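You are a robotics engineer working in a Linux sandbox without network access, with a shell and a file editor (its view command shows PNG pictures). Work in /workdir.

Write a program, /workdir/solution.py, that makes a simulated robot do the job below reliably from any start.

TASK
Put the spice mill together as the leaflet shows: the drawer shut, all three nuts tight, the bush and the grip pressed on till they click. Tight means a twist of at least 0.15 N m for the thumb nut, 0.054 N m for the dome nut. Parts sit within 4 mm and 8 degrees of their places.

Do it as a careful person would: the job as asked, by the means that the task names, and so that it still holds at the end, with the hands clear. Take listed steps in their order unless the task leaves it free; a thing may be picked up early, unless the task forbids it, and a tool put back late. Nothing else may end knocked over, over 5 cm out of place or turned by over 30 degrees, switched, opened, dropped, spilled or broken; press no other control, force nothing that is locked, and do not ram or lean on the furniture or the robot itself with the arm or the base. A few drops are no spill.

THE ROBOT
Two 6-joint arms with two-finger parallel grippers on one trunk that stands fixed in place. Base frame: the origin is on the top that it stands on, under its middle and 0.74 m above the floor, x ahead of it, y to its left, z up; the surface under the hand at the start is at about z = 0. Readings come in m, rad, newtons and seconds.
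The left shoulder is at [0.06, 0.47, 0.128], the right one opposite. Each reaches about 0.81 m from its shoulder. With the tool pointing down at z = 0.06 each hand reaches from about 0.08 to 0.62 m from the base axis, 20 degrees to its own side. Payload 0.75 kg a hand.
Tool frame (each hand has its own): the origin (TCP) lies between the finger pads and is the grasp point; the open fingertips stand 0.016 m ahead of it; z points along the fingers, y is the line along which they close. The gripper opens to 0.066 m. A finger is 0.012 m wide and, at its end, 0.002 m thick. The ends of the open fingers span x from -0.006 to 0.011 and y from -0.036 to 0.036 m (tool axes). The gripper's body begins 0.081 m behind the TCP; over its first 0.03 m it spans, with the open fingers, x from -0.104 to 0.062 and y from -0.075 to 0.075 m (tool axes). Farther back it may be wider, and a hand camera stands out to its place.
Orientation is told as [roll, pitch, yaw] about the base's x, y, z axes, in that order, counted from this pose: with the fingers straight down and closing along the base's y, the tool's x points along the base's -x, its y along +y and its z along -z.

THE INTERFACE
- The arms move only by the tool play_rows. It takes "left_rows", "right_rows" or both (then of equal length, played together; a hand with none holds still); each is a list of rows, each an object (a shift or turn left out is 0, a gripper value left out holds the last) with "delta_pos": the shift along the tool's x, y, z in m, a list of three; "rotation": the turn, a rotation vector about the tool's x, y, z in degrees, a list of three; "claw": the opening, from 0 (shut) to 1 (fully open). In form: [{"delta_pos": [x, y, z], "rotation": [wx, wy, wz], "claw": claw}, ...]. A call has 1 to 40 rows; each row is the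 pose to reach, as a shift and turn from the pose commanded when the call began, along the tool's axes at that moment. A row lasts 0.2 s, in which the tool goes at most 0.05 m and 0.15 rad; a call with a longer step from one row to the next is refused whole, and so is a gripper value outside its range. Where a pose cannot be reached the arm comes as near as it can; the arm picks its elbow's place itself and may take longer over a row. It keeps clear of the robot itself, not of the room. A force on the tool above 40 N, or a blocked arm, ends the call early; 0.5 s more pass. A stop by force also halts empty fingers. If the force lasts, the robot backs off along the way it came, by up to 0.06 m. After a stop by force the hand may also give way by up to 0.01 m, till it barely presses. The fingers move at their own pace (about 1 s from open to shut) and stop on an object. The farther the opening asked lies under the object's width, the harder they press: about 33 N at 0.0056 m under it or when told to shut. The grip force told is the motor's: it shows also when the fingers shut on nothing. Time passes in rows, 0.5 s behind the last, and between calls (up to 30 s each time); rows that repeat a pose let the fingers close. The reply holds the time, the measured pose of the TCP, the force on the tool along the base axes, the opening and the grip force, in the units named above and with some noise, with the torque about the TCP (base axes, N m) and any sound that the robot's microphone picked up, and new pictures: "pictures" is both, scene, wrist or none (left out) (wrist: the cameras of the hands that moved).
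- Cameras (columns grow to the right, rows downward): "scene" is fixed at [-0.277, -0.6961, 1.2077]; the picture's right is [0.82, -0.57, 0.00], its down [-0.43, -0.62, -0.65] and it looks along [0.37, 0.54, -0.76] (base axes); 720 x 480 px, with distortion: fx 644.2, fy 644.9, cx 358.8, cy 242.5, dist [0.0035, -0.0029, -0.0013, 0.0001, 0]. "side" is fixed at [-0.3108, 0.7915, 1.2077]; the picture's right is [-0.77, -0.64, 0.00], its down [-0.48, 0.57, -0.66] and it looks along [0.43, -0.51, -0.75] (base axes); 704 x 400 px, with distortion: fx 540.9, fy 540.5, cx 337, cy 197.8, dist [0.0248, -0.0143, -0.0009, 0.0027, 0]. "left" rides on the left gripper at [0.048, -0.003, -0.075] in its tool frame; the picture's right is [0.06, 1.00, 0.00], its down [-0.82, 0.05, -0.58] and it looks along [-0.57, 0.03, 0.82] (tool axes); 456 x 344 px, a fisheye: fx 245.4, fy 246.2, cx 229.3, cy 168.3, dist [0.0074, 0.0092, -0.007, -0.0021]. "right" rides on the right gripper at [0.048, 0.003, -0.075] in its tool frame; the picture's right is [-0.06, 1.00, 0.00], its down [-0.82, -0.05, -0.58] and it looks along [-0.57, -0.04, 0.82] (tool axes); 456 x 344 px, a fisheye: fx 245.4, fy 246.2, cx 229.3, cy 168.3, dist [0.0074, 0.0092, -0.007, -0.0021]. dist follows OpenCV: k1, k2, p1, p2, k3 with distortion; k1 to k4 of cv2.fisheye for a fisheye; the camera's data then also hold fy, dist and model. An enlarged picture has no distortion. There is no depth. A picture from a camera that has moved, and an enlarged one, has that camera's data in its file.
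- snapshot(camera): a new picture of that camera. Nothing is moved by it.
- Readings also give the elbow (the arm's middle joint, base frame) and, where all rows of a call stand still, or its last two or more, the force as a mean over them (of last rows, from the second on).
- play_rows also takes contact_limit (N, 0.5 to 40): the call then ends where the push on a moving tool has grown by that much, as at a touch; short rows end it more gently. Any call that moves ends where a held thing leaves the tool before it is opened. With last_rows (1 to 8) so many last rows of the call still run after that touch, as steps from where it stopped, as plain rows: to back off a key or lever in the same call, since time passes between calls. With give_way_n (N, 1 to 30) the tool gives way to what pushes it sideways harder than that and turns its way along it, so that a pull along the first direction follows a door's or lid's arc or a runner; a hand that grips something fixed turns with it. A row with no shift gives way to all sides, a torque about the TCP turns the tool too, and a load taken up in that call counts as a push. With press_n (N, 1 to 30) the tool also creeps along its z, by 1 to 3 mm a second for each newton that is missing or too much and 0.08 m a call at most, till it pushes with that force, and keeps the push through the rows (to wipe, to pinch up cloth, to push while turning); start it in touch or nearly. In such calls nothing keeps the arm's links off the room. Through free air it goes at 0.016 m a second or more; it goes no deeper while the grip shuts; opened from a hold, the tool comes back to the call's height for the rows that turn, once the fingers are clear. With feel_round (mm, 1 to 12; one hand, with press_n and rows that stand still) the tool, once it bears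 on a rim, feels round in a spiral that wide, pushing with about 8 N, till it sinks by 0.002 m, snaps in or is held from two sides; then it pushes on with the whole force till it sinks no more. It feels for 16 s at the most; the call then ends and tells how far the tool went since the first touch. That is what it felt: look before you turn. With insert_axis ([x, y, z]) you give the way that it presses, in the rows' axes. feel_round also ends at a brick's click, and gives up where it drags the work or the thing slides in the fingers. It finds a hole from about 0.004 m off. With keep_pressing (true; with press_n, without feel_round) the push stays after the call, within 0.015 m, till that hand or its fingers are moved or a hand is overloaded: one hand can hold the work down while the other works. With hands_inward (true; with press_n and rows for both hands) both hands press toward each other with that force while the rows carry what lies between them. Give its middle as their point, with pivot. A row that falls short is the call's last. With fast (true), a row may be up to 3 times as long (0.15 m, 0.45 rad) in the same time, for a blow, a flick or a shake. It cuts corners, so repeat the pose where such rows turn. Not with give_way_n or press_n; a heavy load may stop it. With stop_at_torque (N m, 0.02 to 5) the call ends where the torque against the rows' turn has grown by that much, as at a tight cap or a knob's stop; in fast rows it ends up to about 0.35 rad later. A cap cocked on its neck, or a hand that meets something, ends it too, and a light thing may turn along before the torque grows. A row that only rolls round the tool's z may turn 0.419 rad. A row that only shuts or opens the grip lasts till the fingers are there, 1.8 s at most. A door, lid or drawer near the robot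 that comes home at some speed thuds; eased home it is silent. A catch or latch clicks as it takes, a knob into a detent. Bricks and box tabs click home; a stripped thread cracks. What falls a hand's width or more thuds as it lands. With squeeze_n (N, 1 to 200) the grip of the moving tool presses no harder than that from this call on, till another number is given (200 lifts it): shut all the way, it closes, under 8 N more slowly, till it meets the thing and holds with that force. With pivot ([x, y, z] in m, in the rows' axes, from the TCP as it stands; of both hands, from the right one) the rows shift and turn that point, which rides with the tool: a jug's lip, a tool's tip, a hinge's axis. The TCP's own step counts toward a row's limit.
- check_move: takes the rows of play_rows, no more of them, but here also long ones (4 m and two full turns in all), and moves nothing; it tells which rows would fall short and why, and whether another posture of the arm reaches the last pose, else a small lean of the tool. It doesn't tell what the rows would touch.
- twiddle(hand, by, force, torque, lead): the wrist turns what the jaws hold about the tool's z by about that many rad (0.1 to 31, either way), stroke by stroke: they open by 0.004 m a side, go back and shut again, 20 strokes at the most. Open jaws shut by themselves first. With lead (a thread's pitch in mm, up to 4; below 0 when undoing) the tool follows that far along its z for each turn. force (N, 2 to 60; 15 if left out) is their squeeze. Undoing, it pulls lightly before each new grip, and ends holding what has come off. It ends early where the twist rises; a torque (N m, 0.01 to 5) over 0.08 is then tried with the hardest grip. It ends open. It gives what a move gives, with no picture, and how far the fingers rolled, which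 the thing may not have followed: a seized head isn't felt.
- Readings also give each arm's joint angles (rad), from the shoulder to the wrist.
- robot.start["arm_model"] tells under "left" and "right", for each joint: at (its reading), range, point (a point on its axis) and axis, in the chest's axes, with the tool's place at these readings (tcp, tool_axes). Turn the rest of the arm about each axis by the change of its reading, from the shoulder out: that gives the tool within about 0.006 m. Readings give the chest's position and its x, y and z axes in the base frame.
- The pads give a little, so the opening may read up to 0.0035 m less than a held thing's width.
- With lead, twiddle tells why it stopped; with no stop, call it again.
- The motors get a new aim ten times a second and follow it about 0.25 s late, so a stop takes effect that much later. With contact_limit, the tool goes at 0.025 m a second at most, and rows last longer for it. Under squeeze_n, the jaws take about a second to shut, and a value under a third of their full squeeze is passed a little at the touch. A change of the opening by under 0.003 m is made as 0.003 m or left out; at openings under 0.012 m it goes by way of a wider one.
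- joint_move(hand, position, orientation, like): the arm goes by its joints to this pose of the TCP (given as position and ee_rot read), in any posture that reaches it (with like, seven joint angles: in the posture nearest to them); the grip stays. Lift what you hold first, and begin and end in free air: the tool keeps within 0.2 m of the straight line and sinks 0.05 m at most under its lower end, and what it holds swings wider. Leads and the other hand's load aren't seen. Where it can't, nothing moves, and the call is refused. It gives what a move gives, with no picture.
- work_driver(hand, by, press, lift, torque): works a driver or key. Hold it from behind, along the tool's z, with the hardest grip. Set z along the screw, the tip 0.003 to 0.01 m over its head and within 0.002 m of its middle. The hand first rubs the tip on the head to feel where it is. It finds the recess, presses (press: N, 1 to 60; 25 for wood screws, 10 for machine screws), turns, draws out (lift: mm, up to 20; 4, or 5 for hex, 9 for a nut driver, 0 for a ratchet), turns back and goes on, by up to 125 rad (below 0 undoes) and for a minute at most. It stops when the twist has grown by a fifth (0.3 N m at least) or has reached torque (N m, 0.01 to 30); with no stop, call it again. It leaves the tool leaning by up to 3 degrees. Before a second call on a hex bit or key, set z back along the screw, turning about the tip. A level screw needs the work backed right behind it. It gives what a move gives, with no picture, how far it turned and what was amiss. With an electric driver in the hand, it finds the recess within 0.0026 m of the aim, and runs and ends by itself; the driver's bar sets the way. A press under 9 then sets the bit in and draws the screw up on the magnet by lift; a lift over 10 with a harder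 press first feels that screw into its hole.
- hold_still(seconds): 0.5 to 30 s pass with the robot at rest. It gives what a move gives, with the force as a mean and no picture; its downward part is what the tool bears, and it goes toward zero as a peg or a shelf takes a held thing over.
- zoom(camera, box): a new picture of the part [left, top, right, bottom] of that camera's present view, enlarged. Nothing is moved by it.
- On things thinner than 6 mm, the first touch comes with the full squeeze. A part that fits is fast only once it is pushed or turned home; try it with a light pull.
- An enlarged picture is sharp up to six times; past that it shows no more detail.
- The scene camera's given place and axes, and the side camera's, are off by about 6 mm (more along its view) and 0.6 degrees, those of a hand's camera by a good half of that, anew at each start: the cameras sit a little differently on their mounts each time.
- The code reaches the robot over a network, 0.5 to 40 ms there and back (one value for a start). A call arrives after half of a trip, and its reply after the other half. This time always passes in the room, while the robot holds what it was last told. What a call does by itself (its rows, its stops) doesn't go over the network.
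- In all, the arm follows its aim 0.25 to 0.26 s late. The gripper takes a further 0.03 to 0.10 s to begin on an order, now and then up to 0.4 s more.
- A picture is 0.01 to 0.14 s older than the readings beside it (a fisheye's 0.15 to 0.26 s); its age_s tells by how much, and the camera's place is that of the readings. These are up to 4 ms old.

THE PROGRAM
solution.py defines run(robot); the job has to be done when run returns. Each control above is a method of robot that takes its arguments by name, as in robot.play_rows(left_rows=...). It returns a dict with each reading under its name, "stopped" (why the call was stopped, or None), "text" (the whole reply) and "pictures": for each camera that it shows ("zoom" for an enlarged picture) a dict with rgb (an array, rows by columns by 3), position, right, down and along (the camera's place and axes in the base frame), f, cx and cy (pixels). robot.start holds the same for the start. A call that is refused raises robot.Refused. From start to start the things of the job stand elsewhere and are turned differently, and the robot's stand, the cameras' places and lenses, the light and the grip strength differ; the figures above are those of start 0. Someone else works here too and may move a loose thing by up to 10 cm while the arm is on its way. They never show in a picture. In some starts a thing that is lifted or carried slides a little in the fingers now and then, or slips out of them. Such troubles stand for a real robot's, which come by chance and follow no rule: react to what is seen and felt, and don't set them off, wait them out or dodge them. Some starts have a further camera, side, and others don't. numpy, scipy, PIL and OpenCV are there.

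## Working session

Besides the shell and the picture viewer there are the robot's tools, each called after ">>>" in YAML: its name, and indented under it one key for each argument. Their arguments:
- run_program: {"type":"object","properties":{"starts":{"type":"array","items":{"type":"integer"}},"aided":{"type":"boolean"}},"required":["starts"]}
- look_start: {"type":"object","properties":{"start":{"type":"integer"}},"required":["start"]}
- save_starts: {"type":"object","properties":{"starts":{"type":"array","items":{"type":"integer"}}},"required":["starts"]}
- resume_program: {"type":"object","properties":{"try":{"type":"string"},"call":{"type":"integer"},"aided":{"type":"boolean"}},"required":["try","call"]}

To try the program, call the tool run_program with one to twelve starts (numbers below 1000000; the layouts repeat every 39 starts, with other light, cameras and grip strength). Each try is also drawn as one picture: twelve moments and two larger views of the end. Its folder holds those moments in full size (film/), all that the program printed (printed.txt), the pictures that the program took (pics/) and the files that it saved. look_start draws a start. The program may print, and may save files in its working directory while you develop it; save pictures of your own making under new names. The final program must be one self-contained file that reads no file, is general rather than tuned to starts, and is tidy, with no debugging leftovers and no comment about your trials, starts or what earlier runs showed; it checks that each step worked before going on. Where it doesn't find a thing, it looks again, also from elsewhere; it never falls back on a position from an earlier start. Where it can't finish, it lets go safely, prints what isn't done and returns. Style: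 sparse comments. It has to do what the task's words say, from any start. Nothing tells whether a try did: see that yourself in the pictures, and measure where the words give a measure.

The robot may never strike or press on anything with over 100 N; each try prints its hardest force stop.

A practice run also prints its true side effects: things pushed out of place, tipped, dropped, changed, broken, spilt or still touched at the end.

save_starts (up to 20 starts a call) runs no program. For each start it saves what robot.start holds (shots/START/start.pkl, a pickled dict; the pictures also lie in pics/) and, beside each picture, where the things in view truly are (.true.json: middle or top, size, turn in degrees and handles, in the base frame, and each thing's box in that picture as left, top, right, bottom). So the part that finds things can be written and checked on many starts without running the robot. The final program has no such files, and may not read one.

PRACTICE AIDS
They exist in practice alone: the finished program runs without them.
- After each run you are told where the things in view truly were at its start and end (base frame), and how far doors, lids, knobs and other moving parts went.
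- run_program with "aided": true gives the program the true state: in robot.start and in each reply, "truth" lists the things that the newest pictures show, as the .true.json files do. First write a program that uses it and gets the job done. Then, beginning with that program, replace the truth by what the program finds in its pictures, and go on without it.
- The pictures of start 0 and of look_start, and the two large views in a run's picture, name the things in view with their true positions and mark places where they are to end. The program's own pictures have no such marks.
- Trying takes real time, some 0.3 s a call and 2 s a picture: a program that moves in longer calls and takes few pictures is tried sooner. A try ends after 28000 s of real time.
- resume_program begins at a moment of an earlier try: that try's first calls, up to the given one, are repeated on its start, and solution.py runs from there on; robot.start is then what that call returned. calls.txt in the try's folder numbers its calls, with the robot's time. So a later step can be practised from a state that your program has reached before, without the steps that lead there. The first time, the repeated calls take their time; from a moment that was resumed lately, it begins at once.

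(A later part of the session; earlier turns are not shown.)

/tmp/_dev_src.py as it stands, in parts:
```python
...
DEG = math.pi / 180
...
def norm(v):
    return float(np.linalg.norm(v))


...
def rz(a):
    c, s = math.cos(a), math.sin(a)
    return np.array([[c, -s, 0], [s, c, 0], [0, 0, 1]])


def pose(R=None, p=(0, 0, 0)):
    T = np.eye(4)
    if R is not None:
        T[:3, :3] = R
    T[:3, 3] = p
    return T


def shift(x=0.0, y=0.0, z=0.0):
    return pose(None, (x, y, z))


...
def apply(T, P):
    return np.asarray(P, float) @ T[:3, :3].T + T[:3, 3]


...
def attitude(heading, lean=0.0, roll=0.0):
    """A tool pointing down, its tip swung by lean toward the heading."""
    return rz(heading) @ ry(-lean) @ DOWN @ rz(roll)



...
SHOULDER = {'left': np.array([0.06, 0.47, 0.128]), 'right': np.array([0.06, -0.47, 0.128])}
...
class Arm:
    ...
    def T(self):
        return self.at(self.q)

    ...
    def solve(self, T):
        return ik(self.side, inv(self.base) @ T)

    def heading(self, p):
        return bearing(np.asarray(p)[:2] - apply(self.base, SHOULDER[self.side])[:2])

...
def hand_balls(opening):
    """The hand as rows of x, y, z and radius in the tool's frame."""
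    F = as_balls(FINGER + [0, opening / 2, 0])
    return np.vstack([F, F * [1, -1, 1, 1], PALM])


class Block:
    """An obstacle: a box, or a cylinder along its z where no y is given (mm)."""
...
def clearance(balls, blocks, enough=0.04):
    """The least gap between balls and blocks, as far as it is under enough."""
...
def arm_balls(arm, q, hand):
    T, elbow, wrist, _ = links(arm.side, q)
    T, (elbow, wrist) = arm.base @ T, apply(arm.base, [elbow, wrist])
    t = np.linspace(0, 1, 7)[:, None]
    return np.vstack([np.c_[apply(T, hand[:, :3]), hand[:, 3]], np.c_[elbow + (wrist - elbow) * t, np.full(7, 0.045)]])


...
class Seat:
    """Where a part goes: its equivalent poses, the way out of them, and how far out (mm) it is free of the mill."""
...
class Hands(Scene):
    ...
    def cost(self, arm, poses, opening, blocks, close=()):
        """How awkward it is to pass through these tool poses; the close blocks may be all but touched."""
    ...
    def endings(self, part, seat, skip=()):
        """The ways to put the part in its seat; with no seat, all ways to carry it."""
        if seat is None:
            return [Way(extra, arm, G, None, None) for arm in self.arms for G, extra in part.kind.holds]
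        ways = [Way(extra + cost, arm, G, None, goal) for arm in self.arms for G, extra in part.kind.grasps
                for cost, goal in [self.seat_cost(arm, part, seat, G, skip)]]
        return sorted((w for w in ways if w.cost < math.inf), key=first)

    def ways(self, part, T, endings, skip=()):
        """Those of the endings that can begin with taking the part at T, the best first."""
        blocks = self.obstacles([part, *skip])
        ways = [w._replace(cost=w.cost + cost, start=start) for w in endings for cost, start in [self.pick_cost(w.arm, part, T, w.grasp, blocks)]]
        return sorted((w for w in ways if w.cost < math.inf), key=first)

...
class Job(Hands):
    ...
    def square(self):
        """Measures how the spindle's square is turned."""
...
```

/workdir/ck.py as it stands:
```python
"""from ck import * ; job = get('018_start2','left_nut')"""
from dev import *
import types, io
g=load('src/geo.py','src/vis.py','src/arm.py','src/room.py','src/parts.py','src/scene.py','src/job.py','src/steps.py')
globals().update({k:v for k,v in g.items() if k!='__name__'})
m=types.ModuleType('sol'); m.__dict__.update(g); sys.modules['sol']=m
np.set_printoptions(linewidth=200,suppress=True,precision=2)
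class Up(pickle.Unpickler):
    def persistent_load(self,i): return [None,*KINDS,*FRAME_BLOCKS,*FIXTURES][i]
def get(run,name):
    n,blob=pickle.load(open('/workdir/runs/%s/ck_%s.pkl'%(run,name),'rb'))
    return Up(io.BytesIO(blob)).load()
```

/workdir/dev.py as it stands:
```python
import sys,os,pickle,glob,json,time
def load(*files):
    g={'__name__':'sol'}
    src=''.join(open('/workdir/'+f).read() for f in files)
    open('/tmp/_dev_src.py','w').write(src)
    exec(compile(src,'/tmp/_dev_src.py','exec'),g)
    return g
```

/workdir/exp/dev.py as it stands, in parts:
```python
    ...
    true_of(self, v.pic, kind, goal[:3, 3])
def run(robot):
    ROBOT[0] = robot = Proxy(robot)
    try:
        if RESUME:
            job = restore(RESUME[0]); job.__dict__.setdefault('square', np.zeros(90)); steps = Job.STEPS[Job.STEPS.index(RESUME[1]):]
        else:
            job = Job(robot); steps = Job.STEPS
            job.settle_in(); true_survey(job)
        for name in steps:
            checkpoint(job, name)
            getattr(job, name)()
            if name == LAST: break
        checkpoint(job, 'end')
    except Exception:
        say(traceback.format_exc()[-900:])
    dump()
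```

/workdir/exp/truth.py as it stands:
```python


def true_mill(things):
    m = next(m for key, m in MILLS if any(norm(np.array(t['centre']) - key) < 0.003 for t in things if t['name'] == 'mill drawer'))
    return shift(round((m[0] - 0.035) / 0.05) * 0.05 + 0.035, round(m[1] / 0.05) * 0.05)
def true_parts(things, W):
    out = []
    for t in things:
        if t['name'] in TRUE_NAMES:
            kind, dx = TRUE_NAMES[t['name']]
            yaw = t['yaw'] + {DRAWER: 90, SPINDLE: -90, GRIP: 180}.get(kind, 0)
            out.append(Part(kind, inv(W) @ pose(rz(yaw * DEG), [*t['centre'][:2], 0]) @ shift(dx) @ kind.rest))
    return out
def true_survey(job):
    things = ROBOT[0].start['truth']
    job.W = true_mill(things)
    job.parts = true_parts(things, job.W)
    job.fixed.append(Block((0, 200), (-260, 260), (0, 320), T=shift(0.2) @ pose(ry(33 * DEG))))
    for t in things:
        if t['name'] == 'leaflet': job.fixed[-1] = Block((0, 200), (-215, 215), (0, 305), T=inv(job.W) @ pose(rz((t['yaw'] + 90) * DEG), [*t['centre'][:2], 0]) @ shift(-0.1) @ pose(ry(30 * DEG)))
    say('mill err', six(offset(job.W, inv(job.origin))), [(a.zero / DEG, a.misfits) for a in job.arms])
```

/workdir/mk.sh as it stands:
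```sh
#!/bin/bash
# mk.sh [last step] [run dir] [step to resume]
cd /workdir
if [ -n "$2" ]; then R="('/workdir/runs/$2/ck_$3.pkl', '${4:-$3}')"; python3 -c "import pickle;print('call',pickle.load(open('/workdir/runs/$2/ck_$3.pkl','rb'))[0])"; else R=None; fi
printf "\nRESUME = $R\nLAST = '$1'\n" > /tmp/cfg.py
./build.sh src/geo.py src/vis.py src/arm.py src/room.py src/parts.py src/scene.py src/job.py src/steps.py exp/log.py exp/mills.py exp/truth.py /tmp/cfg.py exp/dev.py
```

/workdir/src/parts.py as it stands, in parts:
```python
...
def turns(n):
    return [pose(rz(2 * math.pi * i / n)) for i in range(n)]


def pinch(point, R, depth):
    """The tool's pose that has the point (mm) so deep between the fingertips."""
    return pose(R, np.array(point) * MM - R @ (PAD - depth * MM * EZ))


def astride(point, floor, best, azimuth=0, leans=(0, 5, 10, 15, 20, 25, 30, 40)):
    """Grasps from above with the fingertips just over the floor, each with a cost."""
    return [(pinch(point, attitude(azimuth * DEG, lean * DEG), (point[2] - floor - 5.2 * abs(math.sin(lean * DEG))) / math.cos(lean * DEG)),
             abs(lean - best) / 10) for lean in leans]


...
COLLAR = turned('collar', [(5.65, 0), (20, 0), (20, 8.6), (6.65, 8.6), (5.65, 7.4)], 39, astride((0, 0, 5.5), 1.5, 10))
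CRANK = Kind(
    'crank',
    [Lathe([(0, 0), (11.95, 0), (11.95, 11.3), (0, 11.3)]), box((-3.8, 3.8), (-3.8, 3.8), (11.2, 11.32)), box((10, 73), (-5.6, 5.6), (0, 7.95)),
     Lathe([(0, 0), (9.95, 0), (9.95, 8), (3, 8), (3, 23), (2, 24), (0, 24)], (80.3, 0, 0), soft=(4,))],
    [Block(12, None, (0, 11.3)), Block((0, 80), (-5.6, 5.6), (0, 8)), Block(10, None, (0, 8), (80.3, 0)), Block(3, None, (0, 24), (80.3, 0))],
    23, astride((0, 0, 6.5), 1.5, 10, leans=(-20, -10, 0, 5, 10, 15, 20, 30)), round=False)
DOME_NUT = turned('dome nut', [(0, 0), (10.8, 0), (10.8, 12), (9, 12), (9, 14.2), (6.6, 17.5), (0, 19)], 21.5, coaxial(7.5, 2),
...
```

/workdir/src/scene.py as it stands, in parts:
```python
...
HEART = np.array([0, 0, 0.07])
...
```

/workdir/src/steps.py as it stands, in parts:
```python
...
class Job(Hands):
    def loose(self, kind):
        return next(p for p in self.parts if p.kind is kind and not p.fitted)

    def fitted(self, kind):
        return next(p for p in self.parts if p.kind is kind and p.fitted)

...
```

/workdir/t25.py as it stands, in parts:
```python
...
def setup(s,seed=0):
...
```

```bash
cd /workdir && cat > t24.py <<'E'
from ck import *
job=get('024_start35','crank')
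print(job.square.argmax(),job.square[::6])
part=job.loose(CRANK)
seat=Seat([pose(rz(job.square.argmax() * DEG), (0, 0, 0.171)) @ t for t in turns(4)], 23)
print([(w.arm.side,round(w.cost,1)) for w in job.endings(part,seat)])
print([(w.arm.side,round(w.cost,1)) for w in job.ways(part,part.T,job.endings(part,None))])
for p in job.parts: print(p.kind.name,p.fitted,p.T[:3,3]*1000)
E
python3 t24.py
```

```text
32 [0.54 0.55 0.54 0.7  1.38 3.73 2.78 1.03 0.64 0.56 0.54 0.51 0.48 0.48 0.49]
[]
[('right', np.float64(1.3)), ('right', np.float64(1.7)), ('right', np.float64(1.9)), ('right', np.float64(2.0)), ('right', np.float64(2.5)), ('right', np.float64(2.7)), ('right', np.float64(3.3)), ('right', np.float64(3.6))]
drawer True [-47.86   0.23  11.84]
spindle True [ 0.02  0.02 56.  ]
ring True [ 1.41 -1.93 87.56]
hopper True [ 0.92 -0.37 93.84]
bridge True [  1.34  -1.31 131.19]
spacer True [  0.93  -1.26 151.87]
collar True [  0.59  -0.39 163.94]
crank False [  50.9  -243.76    0.  ]
thumb nut True [ -0.62  63.86 139.26]
thumb nut True [  0.02 -60.37 141.9 ]
bush True [  0.91  -1.26 135.05]
dome nut False [  55. -456.    0.]
grip False [ 158.42 -214.79   10.17]
spindle block False [110. 200.   0.]
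```

```bash
cd /workdir && python3 - <<'E'
s=open('src/parts.py').read()
s=s.replace("23, astride((0, 0, 6.5), 1.5, 10,","23, astride((0, 0, 7), 2.5, 10,")
open('src/parts.py','w').write(s)
s=open('exp/dev.py').read()
s=s.replace("job.__dict__.setdefault('square', np.zeros(90));","FIX(job);")
s=s.replace("def run(robot):","def FIX(job):\n    job.fitted(COLLAR).T[2, 3] = 0.162\ndef run(robot):")
open('exp/dev.py','w').write(s)
E
./mk.sh x 024_start35 crank
```

```text
call 472
```

>>> resume_program:
  try: "024_start35"
  call: 472
  aided: true

```text
start 35: the program ran to its end; ended at 853 s after 156 calls; force stops 0; side effects: none; picture: runs/025_start35/film.png
truly, at the start (base frame, m): mill drawer middle [0.216, 0.336, 0.021], turned -79.0 degrees; grinding spindle middle [0.052, 0.226, 0.01], turned -103.0 degrees; grinding ring middle [0.296, 0.453, 0.01], turned -26.0 degrees; brass hopper middle [0.342, 0.198, 0.018], turned -180.0 degrees; mill bridge middle [0.126, 0.606, 0.006], turned -165.0 degrees; spacer middle [0.333, -0.121, 0.006], turned 78.0 degrees; notched collar middle [0.196, -0.017, 0.005], turned -142.0 degrees; mill crank middle [0.25, -0.109, 0.012], turned -157.0 degrees; thumb nut middle [0.084, -0.037, 0.007], turned 41.0 degrees; thumb nut middle [0.364, -0.177, 0.007], turned 149.0 degrees; nylon bush middle [0.344, 0.05, 0.009], turned -5.0 degrees; dome nut middle [0.29, -0.306, 0.01], turned -165.0 degrees; crank grip middle [0.386, -0.08, 0.013], turned 64.0 degrees; leaflet middle [0.525, 0.265, 0.133], turned -98.0 degrees; spindle block middle [0.345, 0.35, 0.011], turned -90.0 degrees; cumin jar middle [0.615, -0.52, 0.046], turned -58.0 degrees
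truly, at the end (base frame, m): mill drawer middle [0.213, 0.15, 0.033], turned -90.0 degrees; grinding spindle middle [0.235, 0.15, 0.126], turned 33.0 degrees; grinding ring middle [0.235, 0.149, 0.097], turned -167.0 degrees; brass hopper middle [0.235, 0.149, 0.112], turned -14.0 degrees; mill bridge middle [0.235, 0.149, 0.137], turned -90.0 degrees; spacer middle [0.235, 0.149, 0.158], turned 70.0 degrees; notched collar middle [0.235, 0.149, 0.168], turned 176.0 degrees; mill crank middle [0.205, 0.125, 0.184], turned -141.0 degrees; thumb nut middle [0.235, 0.212, 0.147], turned -174.0 degrees; thumb nut middle [0.235, 0.088, 0.147], turned 71.0 degrees; nylon bush middle [0.235, 0.149, 0.144], turned 10.0 degrees; dome nut middle [0.235, 0.149, 0.194], turned -59.0 degrees; crank grip middle [0.386, -0.08, 0.013], turned 64.0 degrees; spindle block middle [0.345, 0.35, 0.011], turned -90.0 degrees; leaflet middle [0.535, 0.263, 0.133], turned -95.0 degrees; cumin jar middle [0.615, -0.52, 0.046], turned -58.0 degrees
```

```bash
cd /workdir && cut -c1-150 runs/025_start35/trace.txt | grep -v "settle True\|mine\| enter"
```

```text
472 == crank t 591.00
472   plan crank 0.3s right relay 1.54 [  50.9  -243.76] [ -97.72 -209.16] lean [10, 10]
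475   sight crank 0.39 [ 0.47 -1.02  0.11  0.   -0.09  0.06]
496   feed 2 left 0.91 [-1.06  0.87 -0.09  0.28  0.15  0.37] F [-2.3 -3.4 17.6]
500   TRUE mill crank [ -60. -211.   12.] 0.00 0 [0.0, 0.024] 
500   plan crank 0.1s left final 0.12 [ -98.77 -208.29] [0. 0.] lean [10, 10]
503   sight crank 0.39 [ 1.13 -2.5   0.13  0.   -0.11 -0.09]
511   hold 0.34 open 22.80 [-0.18  0.32  0.09  0.05 -0.39 -0.34]
512   tip 0.19 [  0.39  -0.43 193.  ] 32 [33.0]
518   feed 3 left -0.29 [ -0.19   0.63 -15.29  -0.03  -0.35   0.29] F [ 2.7 -5.   1.8]
520   feed 2 left 1.77 [-0.18  0.67  1.77 -0.11 -1.08  0.31] F [ 1.5 -1.8  7.3]
524   TRUE mill crank [ 23. -36. 180.] -57.00 9 [0.16, 0.2] 
524 == dome_nut t 655.50
524   plan dome nut 2.6s right relay 0.00 [  55. -456.] [ -88.36 -178.95] lean [0, 0]
527   sight dome nut 0.20 [ 1.37 -0.05  0.01 -0.   -0.   -0.05]
539   feed 2 left 1.21 [-0.56  0.83  0.21  0.06 -0.1   0.29] F [-0.7 -3.7 12.9]
543   TRUE dome nut [ -90. -179.   10.] -74.00 0 [0.0, 0.019] 
543   plan dome nut 1.0s left final 0.00 [ -88.92 -178.13] [0. 0.] lean [0, 0]
546   sight dome nut 0.14 [ 1.01 -2.4  -0.01 -0.    0.   -3.29]
553   hold 0.23 open 20.00 [-0.33 -0.09  0.02  0.03  1.15 -0.  ]
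554   tip 0.11 [  0.   0. 193.] 32 [32.0]
565   feed 3 left 7.52 [-0.89 -0.45  7.52 -0.27  1.03 -0.09] F [-0.4 -1.4 10.6]
565   peek [] tip [  0.21  -1.35 190.67] F [-0.4 -1.4 10.6] M [ 0.17  0.12 -0.03] q5 2.54 open 20.00
566   TRUE dome nut [ -0.  -2. 199.] 11.00 1 [0.19, 0.209] 
568 [('mill crank', -62.0, [0.162, 0.2]), ('dome nut', 84.0, [0.189, 0.208])]
568   roll True 2.49 M 0.01 F [ 0.5 -1.2  3.7] tip [ -0.63  -0.7  189.46] 20.40
573 [('mill crank', -132.0, [0.162, 0.2]), ('dome nut', 156.0, [0.188, 0.207])]
573   roll True 2.49 M -0.02 F [-0.3  0.1 -0.4] tip [ -1.49  -0.06 187.65] 20.60
577 [('mill crank', 147.0, [0.162, 0.2]), ('dome nut', -132.0, [0.188, 0.207])]
577   roll True 2.49 M -0.02 F [ 1.7 -1.   1.1] tip [ -0.79   0.17 187.54] 20.40
581 [('mill crank', 144.0, [0.162, 0.2]), ('dome nut', -59.0, [0.187, 0.206])]
581   roll True 2.48 M -0.01 F [ 2.4 -2.1  0.5] tip [ -0.5    0.19 187.53] 20.60
585 [('mill crank', 134.0, [0.162, 0.199]), ('dome nut', 13.0, [0.187, 0.206])]
585   roll True 2.49 M -0.01 F [ 1.4 -2.6  0.3] tip [ -0.31  -0.07 187.76] 20.60
589 [('mill crank', 108.0, [0.164, 0.198]), ('dome nut', 84.0, [0.186, 0.205])]
589   roll True 2.49 M 0.02 F [ 0.9 -1.7 -0.2] tip [ -0.41  -0.17 187.57] 20.60
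593 [('mill crank', 56.0, [0.169, 0.197]), ('dome nut', 156.0, [0.185, 0.204])]
593   roll True 2.49 M 0.04 F [ 0.3 -1.6  2.4] tip [ -0.39  -0.27 186.95] 20.60
597 [('mill crank', -5.0, [0.171, 0.196]), ('dome nut', -131.0, [0.184, 0.203])]
597   roll True 2.49 M 0.04 F [ 1.2 -2.2  1.1] tip [ -0.18  -0.15 185.75] 20.40
601 [('mill crank', -144.0, [0.172, 0.196]), ('dome nut', -59.0, [0.184, 0.203])]
601   roll True 2.49 M 0.00 F [1.4 0.2 2. ] tip [ -0.13  -0.48 185.45] 20.40
605 [('mill crank', -69.0, [0.171, 0.196]), ('dome nut', 13.0, [0.184, 0.203])]
605   roll True 2.49 M 0.00 F [ 0.2 -1.  -0.7] tip [ -0.39   0.04 185.06] 20.60
609 [('mill crank', 3.0, [0.172, 0.196]), ('dome nut', 84.0, [0.184, 0.203])]
609   roll True 2.50 M 0.00 F [-0.1 -0.4  0.1] tip [ -0.54  -0.18 184.97] 20.60
613 [('mill crank', 75.0, [0.171, 0.196]), ('dome nut', 157.0, [0.184, 0.203])]
613   roll True 2.49 M -0.01 F [ 1.7 -0.3 -0.4] tip [ -0.93   0.02 185.18] 20.60
617 [('mill crank', 146.0, [0.17, 0.196]), ('dome nut', -132.0, [0.184, 0.203])]
617   roll True 2.49 M 0.00 F [-0.1 -1.4 -0.5] tip [ -0.71  -0.25 184.95] 20.60
621 [('mill crank', -141.0, [0.171, 0.196]), ('dome nut', -59.0, [0.184, 0.203])]
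621   roll True 2.49 M 0.02 F [ 0.4 -1.8  0.7] tip [ -0.61  -0.15 185.33] 20.60
623   peek [] tip [ -0.62   0.8  185.34] F [-0.2  1.1 -0.2] M [-0.09 -0.02 -0.03] q5 2.49 open 29.50
624   TRUE mill crank [-30. -25. 184.] -141.00 1 [0.171, 0.196] 
628   TRUE dome nut [ -0.  -1. 194.] -59.00 0 [0.184, 0.203] 
628 == end t 853.20
```

```bash
cd /workdir && cat > t29.py <<'E'
from t25 import *
SWEEP=[Block(45,None,(185,280)),Block(122,None,(275,350)),Block(60,None,(350,450))]
for s in (0,8,7,12,20,5,19,2,34,36,25,35):
    job=setup(s); out=[]
    near=min(job.arms,key=lambda a:norm(apply(a.base,SHOULDER[a.side]))); 
    for arm in job.arms:
        if arm is near and abs(job.origin[1,3])>0.01: continue
        res=[]
        for swing,skew,lean,roll in itertools.product(range(-60,61,15),(0,-25,25),(50,60,70,80),(0,)):
            a=arm.heading(HEART)+math.pi+swing*DEG
            T=pinch(rz(a)@[80,0,0]+[0,0,178],attitude(a+math.pi+skew*DEG,lean*DEG,roll*DEG),8)
            q=arm.solve(T)
            if q is None: continue
            gap=clearance(arm_balls(arm,q,hand_balls(0)),SWEEP+job.fixed)
            c=job.cost(arm,[T,T@shift(z=-0.04)],0,SWEEP+job.fixed)
            if c<9 and gap>0.008: res.append((round(c,1),swing,skew,lean,round(gap*1000)))
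        res.sort(); out.append('%s n%d sw%s %s'%(arm.side[0],len(res),sorted({r[1] for r in res}),[tuple(map(float,r)) for r in res[:1]]))
    print(s,-job.origin[:2,3].round(3),*out)
E
export OMP_NUM_THREADS=1 OPENBLAS_NUM_THREADS=1; python3 t29.py
```

```text
0 [ 0.34 -0.  ] l n36 sw[-60, -45, -30, -15, 0, 15, 30, 45, 60] [(0.7, -60.0, 0.0, 70.0, 13.0)] r n36 sw[-60, -45, -30, -15, 0, 15, 30, 45, 60] [(0.7, -60.0, 0.0, 70.0, 13.0)]
8 [0.34 0.1 ] r n34 sw[-60, -45, -30, -15, 0, 15, 30, 45, 60] [(0.7, -60.0, 0.0, 70.0, 13.0)]
7 [ 0.34 -0.1 ] l n34 sw[-60, -45, -30, -15, 0, 15, 30, 45, 60] [(0.7, -60.0, 0.0, 70.0, 13.0)]
12 [ 0.34 -0.2 ] l n34 sw[-60, -45, -30, -15, 0, 15, 30, 45, 60] [(0.8, -30.0, 0.0, 70.0, 13.0)]
20 [0.34 0.15] r n30 sw[-60, -45, -30, -15, 0, 15, 30, 45, 60] [(0.8, -60.0, 25.0, 70.0, 9.0)]
5 [0.28 0.05] r n27 sw[-60, -45, -30, -15, 0, 15, 30, 45, 60] [(0.7, 45.0, 25.0, 70.0, 9.0)]
19 [ 0.28 -0.05] l n27 sw[-60, -45, -30, -15, 0, 15, 30, 45, 60] [(0.7, -60.0, 0.0, 70.0, 13.0)]
2 [0.28 0.15] r n28 sw[-60, -45, -30, -15, 0, 15, 30, 45, 60] [(0.8, -60.0, 25.0, 70.0, 9.0)]
34 [ 0.28 -0.1 ] l n29 sw[-60, -45, -30, -15, 0, 15, 30, 45, 60] [(0.7, -60.0, 0.0, 70.0, 13.0)]
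36 [ 0.28 -0.15] l n25 sw[-60, -45, -30, -15, 0, 15, 30, 45, 60] [(0.8, -60.0, 25.0, 70.0, 9.0)]
25 [ 0.23 -0.  ] l n32 sw[-60, -45, -30, -15, 0, 15, 30, 45, 60] [(0.7, -60.0, -25.0, 70.0, 9.0)] r n32 sw[-60, -45, -30, -15, 0, 15, 30, 45, 60] [(0.7, 45.0, 25.0, 70.0, 9.0)]
35 [0.23 0.15] r n24 sw[-45, -30, -15, 0, 15, 30, 45, 60] [(0.8, 30.0, 25.0, 70.0, 9.0)]
```

```bash
cd /workdir && ls && wc -l src/*.py exp/*.py && cat mk.sh && cat src/geo.py src/vis.py
```

```text
__pycache__
build.sh
ck.py
cr.py
dev.py
exp
mk.sh
mont.py
mv.py
old
ov.py
pics
plot.py
runs
shots
solution.py
src
start0
t10.py
t11.py
t12.py
t16.py
t17.py
t18.py
t19.py
t20.py
t21.py
t22.py
t23.py
t24.py
t25.py
t26.py
t27.py
t28.py
t29.py
t9.py
v
  297 src/arm.py
  102 src/geo.py
  284 src/job.py
  116 src/parts.py
  129 src/room.py
  196 src/scene.py
  181 src/steps.py
  253 src/vis.py
   75 exp/dev.py
    9 exp/e1.py
   20 exp/e10.py
   26 exp/e2.py
   33 exp/e3.py
   36 exp/e4.py
   31 exp/e5.py
   37 exp/e6.py
   32 exp/e7.py
   23 exp/e8.py
   26 exp/e9.py
   90 exp/log.py
    2 exp/mills.py
   21 exp/truth.py
 2019 total
#!/bin/bash
# mk.sh [last step] [run dir] [step to resume]
cd /workdir
if [ -n "$2" ]; then R="('/workdir/runs/$2/ck_$3.pkl', '${4:-$3}')"; python3 -c "import pickle;print('call',pickle.load(open('/workdir/runs/$2/ck_$3.pkl','rb'))[0])"; else R=None; fi
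printf "\nRESUME = $R\nLAST = '$1'\n" > /tmp/cfg.py
./build.sh src/geo.py src/vis.py src/arm.py src/room.py src/parts.py src/scene.py src/job.py src/steps.py exp/log.py exp/mills.py exp/truth.py /tmp/cfg.py exp/dev.py
"""Assembles the spice mill with two arms, guided by the hand cameras."""
import collections
import itertools
import math

import cv2
import numpy as np
from scipy.spatial import ConvexHull
from scipy.spatial.transform import Rotation

MM = 0.001
DEG = math.pi / 180
EX, EY, EZ = np.eye(3)
DOWN = np.diag([-1.0, 1.0, -1.0])


class Trouble(Exception):
    pass


# ---------------------------------------------------------------- geometry

def first(row):
    return row[0]


def norm(v):
    return float(np.linalg.norm(v))


def unit(v):
    return np.asarray(v, float) / norm(v)


def rot(v):
    return cv2.Rodrigues(np.asarray(v, float).reshape(3, 1))[0]


def rotvec(R):
    v = np.array([R[2, 1] - R[1, 2], R[0, 2] - R[2, 0], R[1, 0] - R[0, 1]]) / 2
    s, c = norm(v), (R[0, 0] + R[1, 1] + R[2, 2] - 1) / 2
    if c < -0.9:
        return Rotation.from_matrix(R).as_rotvec()
    return v * math.atan2(s, c) / s if s > 1e-12 else v


def ry(a):
    c, s = math.cos(a), math.sin(a)
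    return np.array([[c, 0, s], [0, 1, 0], [-s, 0, c]])


def rz(a):
    c, s = math.cos(a), math.sin(a)
    return np.array([[c, -s, 0], [s, c, 0], [0, 0, 1]])


def pose(R=None, p=(0, 0, 0)):
    T = np.eye(4)
    if R is not None:
        T[:3, :3] = R
    T[:3, 3] = p
    return T


def shift(x=0.0, y=0.0, z=0.0):
    return pose(None, (x, y, z))


def inv(T):
    return pose(T[:3, :3].T, -T[:3, :3].T @ T[:3, 3])


def apply(T, P):
    return np.asarray(P, float) @ T[:3, :3].T + T[:3, 3]


def moved(T, d):
    return T @ pose(rot(d[3:]), d[:3])


def offset(A, B):
    D = inv(A) @ B
    return np.concatenate([D[:3, 3], rotvec(D[:3, :3])])


def wrap(a, period=2 * math.pi):
    return (a + period / 2) % period - period / 2


def bearing(v):
    return math.atan2(v[1], v[0])


def info(mm, deg, R=np.eye(3)):
    """Information of a pose known to within mm and deg along the axes in which R is its attitude."""
    A = np.kron(np.eye(2), R)
    return A.T @ np.diag(1 / np.r_[np.ones(3) * mm * MM, np.ones(3) * deg * DEG]**2) @ A


def attitude(heading, lean=0.0, roll=0.0):
    """A tool pointing down, its tip swung by lean toward the heading."""
    return rz(heading) @ ry(-lean) @ DOWN @ rz(roll)



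# ---------------------------------------------------------------- shapes

class Lathe:
    """A turned solid: (r, z) corners in mm, counter-clockwise round its section."""

    def __init__(self, profile, at=(0, 0, 0), R=None, soft=()):
        self.pr = np.array(profile, float) / 1000
        self.T = pose(R, np.array(at) / 1000)
        self.soft = soft
        a, b = self.pr, np.roll(self.pr, -1, 0)
        keep = (a[:, 0] > 0) | (b[:, 0] > 0)
        self.a, self.b = a[keep], b[keep]

    def hits(self, P, D):
        o, d = (P - self.T[:3, 3]) @ self.T[:3, :3], D @ self.T[:3, :3]
        dz = np.where(np.abs(d[:, 2]) < 1e-9, 1e-9, d[:, 2])
        best = np.full(len(P), np.inf)
        dd, od, oo = (d[:, :2]**2).sum(1), (o[:, :2] * d[:, :2]).sum(1), (o[:, :2]**2).sum(1)
        for (r0, z0), (r1, z1) in zip(self.a, self.b):
            if abs(z1 - z0) < 1e-6:
                t = (z0 - o[:, 2]) / dz
                rr = oo + 2 * od * t + dd * t * t
                best = np.where((t > 0) & (t < best) & (rr >= min(r0, r1)**2) & (rr <= max(r0, r1)**2), t, best)
                continue
            k = (r1 - r0) / (z1 - z0)
            u, v = r0 + k * (o[:, 2] - z0), k * dz
            A, B, C = dd - v * v, od - u * v, oo - u * u
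            A = np.where(np.abs(A) < 1e-12, 1e-12, A)
            disc = B * B - A * C
            root = np.sqrt(np.maximum(disc, 0))
            for t in ((-B - root) / A, (-B + root) / A):
                z = o[:, 2] + t * dz
                best = np.where((disc > 0) & (t > 0) & (t < best) & (z >= min(z0, z1)) & (z <= max(z0, z1)), t, best)
        return best

    def edges(self, eye, step):
        e = (eye - self.T[:3, 3]) @ self.T[:3, :3]
        out, n = [], len(self.pr)
        for i, (r, z) in enumerate(self.pr):
            (rp, zp), (rn, zn) = self.pr[i - 1], self.pr[(i + 1) % n]
            n0, n1 = unit([z - zp, rp - r]), unit([zn - z, r - rn])
            if r > 0:
                m = max(12, int(2 * math.pi * r / step))
                a = (np.arange(m) + 0.5) * 2 * math.pi / m
                c, s, one = np.cos(a), np.sin(a), np.ones(m)
                P, N = np.c_[r * c, r * s, z * one], unit(n0 + n1)
                v = e - P
                rad = v[:, 0] * c + v[:, 1] * s
                outline = (rad * n0[0] + v[:, 2] * n0[1]) * (rad * n1[0] + v[:, 2] * n1[1]) < 0
                rows = np.c_[P, -s, c, 0 * one, N[0] * c, N[0] * s, N[1] * one, outline]
                out.append(rows[outline] if i in self.soft else rows)
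            length = math.hypot(rn - r, zn - z)
            if zn > z + 1e-6 and max(r, rn) > 0:
                cos = -(n1[1] * (e[2] - z) - n1[0] * r) / (n1[0] * max(math.hypot(e[0], e[1]), 1e-9))
                if abs(cos) < 1:
                    m = max(1, round(length / step))
                    t = (np.arange(m) + 0.5) / m
                    for a in math.atan2(e[1], e[0]) + np.array([1, -1]) * math.acos(cos):
                        c, s = math.cos(a), math.sin(a)
                        rr = r + (rn - r) * t
                        rest = [(rn - r) * c / length, (rn - r) * s / length, (zn - z) / length, n1[0] * c, n1[0] * s, n1[1], 1]
                        out.append(np.c_[rr * c, rr * s, z + (zn - z) * t, np.tile(rest, (m, 1))])
        E = np.vstack(out)
        R = self.T[:3, :3].T
        return np.c_[apply(self.T, E[:, :3]), E[:, 3:6] @ R, E[:, 6:9] @ R, E[:, 9]]


class Hull:
    """The convex hull of some corners, in mm."""

    def __init__(self, corners):
        self.V = np.array(corners, float) / 1000
        h = ConvexHull(self.V)
        self.planes = np.unique(h.equations.round(7), axis=0)
        self.lines = []
        for i, (face, others) in enumerate(zip(h.simplices, h.neighbors)):
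            for k, j in enumerate(others):
                if j > i and h.equations[i, :3] @ h.equations[j, :3] < 0.99:
                    a, b = self.V[np.delete(face, k)]
                    self.lines.append((a, b, h.equations[i, :3], h.equations[j, :3]))

    def hits(self, P, D):
        den = D @ self.planes[:, :3].T
        den = np.where(np.abs(den) < 1e-12, 1e-12, den)
        t = -(P @ self.planes[:, :3].T + self.planes[:, 3]) / den
        t0, t1 = np.where(den < 0, t, -np.inf).max(1), np.where(den > 0, t, np.inf).min(1)
        return np.where((t0 < t1) & (t1 > 0), np.maximum(t0, 0), np.inf)

    def edges(self, eye, step):
        out = [np.zeros((0, 10))]
        for a, b, n0, n1 in self.lines:
            f0, f1 = n0 @ (eye - a) > 0, n1 @ (eye - a) > 0
            if f0 or f1:
                m = max(1, round(np.linalg.norm(b - a) / step))
                t = (np.arange(m)[:, None] + 0.5) / m
                out.append(np.c_[a + (b - a) * t, np.tile([*unit(b - a), *unit(n0 + n1), f0 != f1], (m, 1))])
        return np.vstack(out)


def box(xs, ys, zs):
    return Hull([(x, y, z) for x in xs for y in ys for z in zs])


def tube(r_in, r_out, z0, z1, at=(0, 0, 0)):
    return Lathe([(r_in, z0), (r_out, z0), (r_out, z1), (r_in, z1)], at)


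def first_hit(bodies, P, D):
    best = np.full(len(P), np.inf)
    for shape, T in bodies:
        o, d = (P - T[:3, 3]) @ T[:3, :3], D @ T[:3, :3]
        for solid in shape:
            best = np.minimum(best, solid.hits(o, d))
    return best


# ---------------------------------------------------------------- pictures

class View:
    """A picture; points and poses handed to it are in its camera's frame."""

    def __init__(self, pic):
        self.rgb = pic['rgb']
        self.h, self.w = self.rgb.shape[:2]
        self.f = np.array([pic['f'], pic.get('fy', pic['f'])])
        self.c = np.array([pic['cx'], pic['cy']])
        self.fisheye = pic.get('model') == 'fisheye'
        self.k = pic.get('dist', [0] * 5)
        U, _, V = np.linalg.svd(np.array([pic['right'], pic['down'], pic['along']]).T)
        self.told = pose(U @ V, pic['position'])
        self.maps = {}
        self.smooth = cv2.GaussianBlur(self.rgb.astype(np.float32), (0, 0), 0.7)
        self.log = np.log(self.smooth + 20)

    def bend(self, t):
        k, u = self.k, t * t
        return 1 + u * (k[0] + u * (k[1] + (u * (k[2] + u * k[3]) if self.fisheye else 0)))

    def pixels(self, P):
        r = np.maximum(np.hypot(P[:, 0], P[:, 1]), 1e-9)
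        t = np.arctan2(r, P[:, 2]) if self.fisheye else np.minimum(r / np.maximum(P[:, 2], 1e-6), 20)
        return P[:, :2] * (t * self.bend(np.minimum(t, 1.3)) / r)[:, None] * self.f + self.c

    def rays(self, px):
        u = (px - self.c) / self.f
        r = t = np.maximum(np.hypot(u[:, 0], u[:, 1]), 1e-9)
        for _ in range(4):
            t = r / self.bend(np.minimum(t, 1.3))
        t = t if self.fisheye else np.arctan(t)
        return np.c_[u * (np.sin(t) / r)[:, None], np.cos(t)]

    def inside(self, px, margin=3):
        ok = (px[:, 0] > margin) & (px[:, 1] > margin) & (px[:, 0] < self.w - 1 - margin) & (px[:, 1] < self.h - 1 - margin)
        return ok & (np.linalg.norm(px - self.c, axis=1) < 250) if self.fisheye else ok

    def sample(self, image, px):
        px = px.astype(np.float32).reshape(len(px), -1, 2)
        return cv2.remap(image, px, None, cv2.INTER_LINEAR, borderMode=cv2.BORDER_REPLICATE)

    def outline(self, shape, T, others=(), spacing=5, only=False):
        """Visible edge points of a shape: own-frame points, pixels, outward normals, outline flags."""
        eye = inv(T)[:3, 3]
        step = spacing * np.linalg.norm(eye) / self.f[0]
        E = np.vstack([np.c_[e, np.full(len(e), i)] for i, e in enumerate(s.edges(eye, step) for s in shape)])
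        P = apply(T, E[:, :3])
        px = self.pixels(P)
        keep = self.inside(px) & (P[:, 2] > 0.005) & ((E[:, 9] > 0) | (not only))
        E, P, px = E[keep], P[keep], px[keep]
        Q = P + E[:, 6:9] @ T[:3, :3].T * 3e-4
        dist = np.linalg.norm(Q, axis=1)
        keep = first_hit([(shape, T), *others], Q, -Q / dist[:, None]) > dist
        tangent = self.pixels(P + E[:, 3:6] @ T[:3, :3].T * 1e-4) - px
        size = np.linalg.norm(tangent, axis=1)
        keep &= size > 0.2e-4 * self.f[0] / dist
        n = np.c_[tangent[:, 1], -tangent[:, 0]] / np.maximum(size, 1e-12)[:, None]
        n *= np.where(((self.pixels(Q) - px) * n).sum(1) < 0, -1, 1)[:, None]
        return E[keep, :3], px[keep], n[keep], E[keep, 9] > 0, E[keep, 10].astype(int)

    def peaks(self, px, n, reach):
        """Offsets and strengths of the strongest colour steps along each normal."""
        s = np.arange(-reach - 2, reach + 3)
        line = px[:, None] + s[None, :, None] * n[:, None]
        side = np.c_[-n[:, 1], n[:, 0]][:, None]
        prof = sum(self.sample(self.smooth, line + k * side) for k in (-2, -1, 0, 1, 2)) / 5
        g = np.linalg.norm(prof[:, 2:] - prof[:, :-2], axis=2) / 2
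        a, b, c = g[:, :-2], g[:, 1:-1], g[:, 2:]
        top = np.where((b >= a) & (b > c), b, 0) / (prof[:, 2:-2].mean(2) + 20)
        off = s[2:-2] + 0.5 * (a - c) / np.minimum(a - 2 * b + c, -1e-9) * (top > 0)
        idx = np.argsort(-top, axis=1)[:, :4]
        return np.take_along_axis(off, idx, 1), np.take_along_axis(top, idx, 1)


def responses(view, scale):
    """For eight edge directions, how clearly the picture shows such an edge near each pixel."""
    im = cv2.GaussianBlur(cv2.resize(view.log, None, fx=1 / scale, fy=1 / scale, interpolation=cv2.INTER_AREA), (0, 0), 0.6)
    gx, gy = cv2.Sobel(im, -1, 1, 0, scale=0.125), cv2.Sobel(im, -1, 0, 1, scale=0.125)
    xx, xy, yy = (gx * gx).sum(2), (gx * gy).sum(2), (gy * gy).sum(2)
    size = np.sqrt(xx + yy)
    gain = size / (size + 0.06) / (xx + yy + 1e-9)
    maps = []
    for a in np.arange(8) * math.pi / 4:
        m = np.maximum((xx - yy) * math.cos(a) + 2 * xy * math.sin(a), 0) * gain
        m = cv2.GaussianBlur(cv2.dilate(m.astype(np.float32), np.ones((3, 3))), (0, 0), 0.8)
        maps.append(m - 0.7 * cv2.GaussianBlur(m, (0, 0), 6))
    return maps


def shifts(view, px, n, w, reach, scale):
    """Scores of an outline at all shifts within reach (pixels)."""
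    if scale not in view.maps:
        view.maps[scale] = responses(view, scale)
    r = math.ceil(reach / scale)
    maps = [np.pad(m, r + 2) for m in view.maps[scale]]
    at = np.round((px + 0.5) / scale - 0.5).astype(int) + 2
    bins = np.round(np.arctan2(n[:, 1], n[:, 0]) * 8 / math.pi).astype(int) % 8
    total = np.zeros((2 * r + 1, 2 * r + 1), np.float32)
    for (x, y), b, k in zip(at, bins, w):
        total += k * maps[b][y:y + 2 * r + 1, x:x + 2 * r + 1]
    return total / max(w.sum(), 1e-6), r


def coarse(view, shape, T, others, reach, scale=3):
    P, px, n, ol, _ = view.outline(shape, T, others, 7)
    total, r = shifts(view, px, n, np.where(ol, 1, 0.5), reach, scale)
    y, x = np.unravel_index(total.argmax(), total.shape)
    mid = px.mean(0)
    a, b = view.rays(np.array([mid, mid + np.array([x - r, y - r]) * scale]))
    return pose(rot(np.cross(a, b))) @ T, total.max()


def refine(view, shape, T, prior, others=(), reaches=(10, 5, 3), keep=None, only=False):
    """Fits a pose to the picture's edges. prior: (pose, 6 x 6 information in its frame)."""
    for reach in reaches:
        P, px, n, ol, idx = view.outline(shape, T, others, only=only)
        off, g = view.peaks(px, n, reach)
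        w0 = g / (g + 0.04) * np.where(ol, 1, 0.6)[:, None] * (g > 0.012)
        for sigma in reach * np.array([0.6, 0.45, 0.3, 0.22]):
            X = apply(T, P)
            now = view.pixels(X)
            G = np.stack([((view.pixels(X + 1e-5 * e) - now) * n).sum(1) for e in T[:3, :3].T], 1) / 1e-5
            J = np.c_[G, np.cross(P, G)]
            r = off + ((px - now) * n).sum(1)[:, None]
            w = w0 / (1 + (r / sigma)**2)**2
            pick = w.argmax(1)[:, None]
            r, w = np.take_along_axis(r, pick, 1)[:, 0], np.take_along_axis(w, pick, 1)[:, 0]
            H = (J.T * w) @ J / 4
            T = moved(T, np.linalg.solve(H + prior[1], J.T @ (w * r) / 4 - prior[1] @ offset(prior[0], T)))
    if keep is not None:
        keep.update(P=P, px=px, n=n, r=r, w=w, idx=idx, ol=ol, J=J)
    return T, H, (w.sum() / len(w))
```

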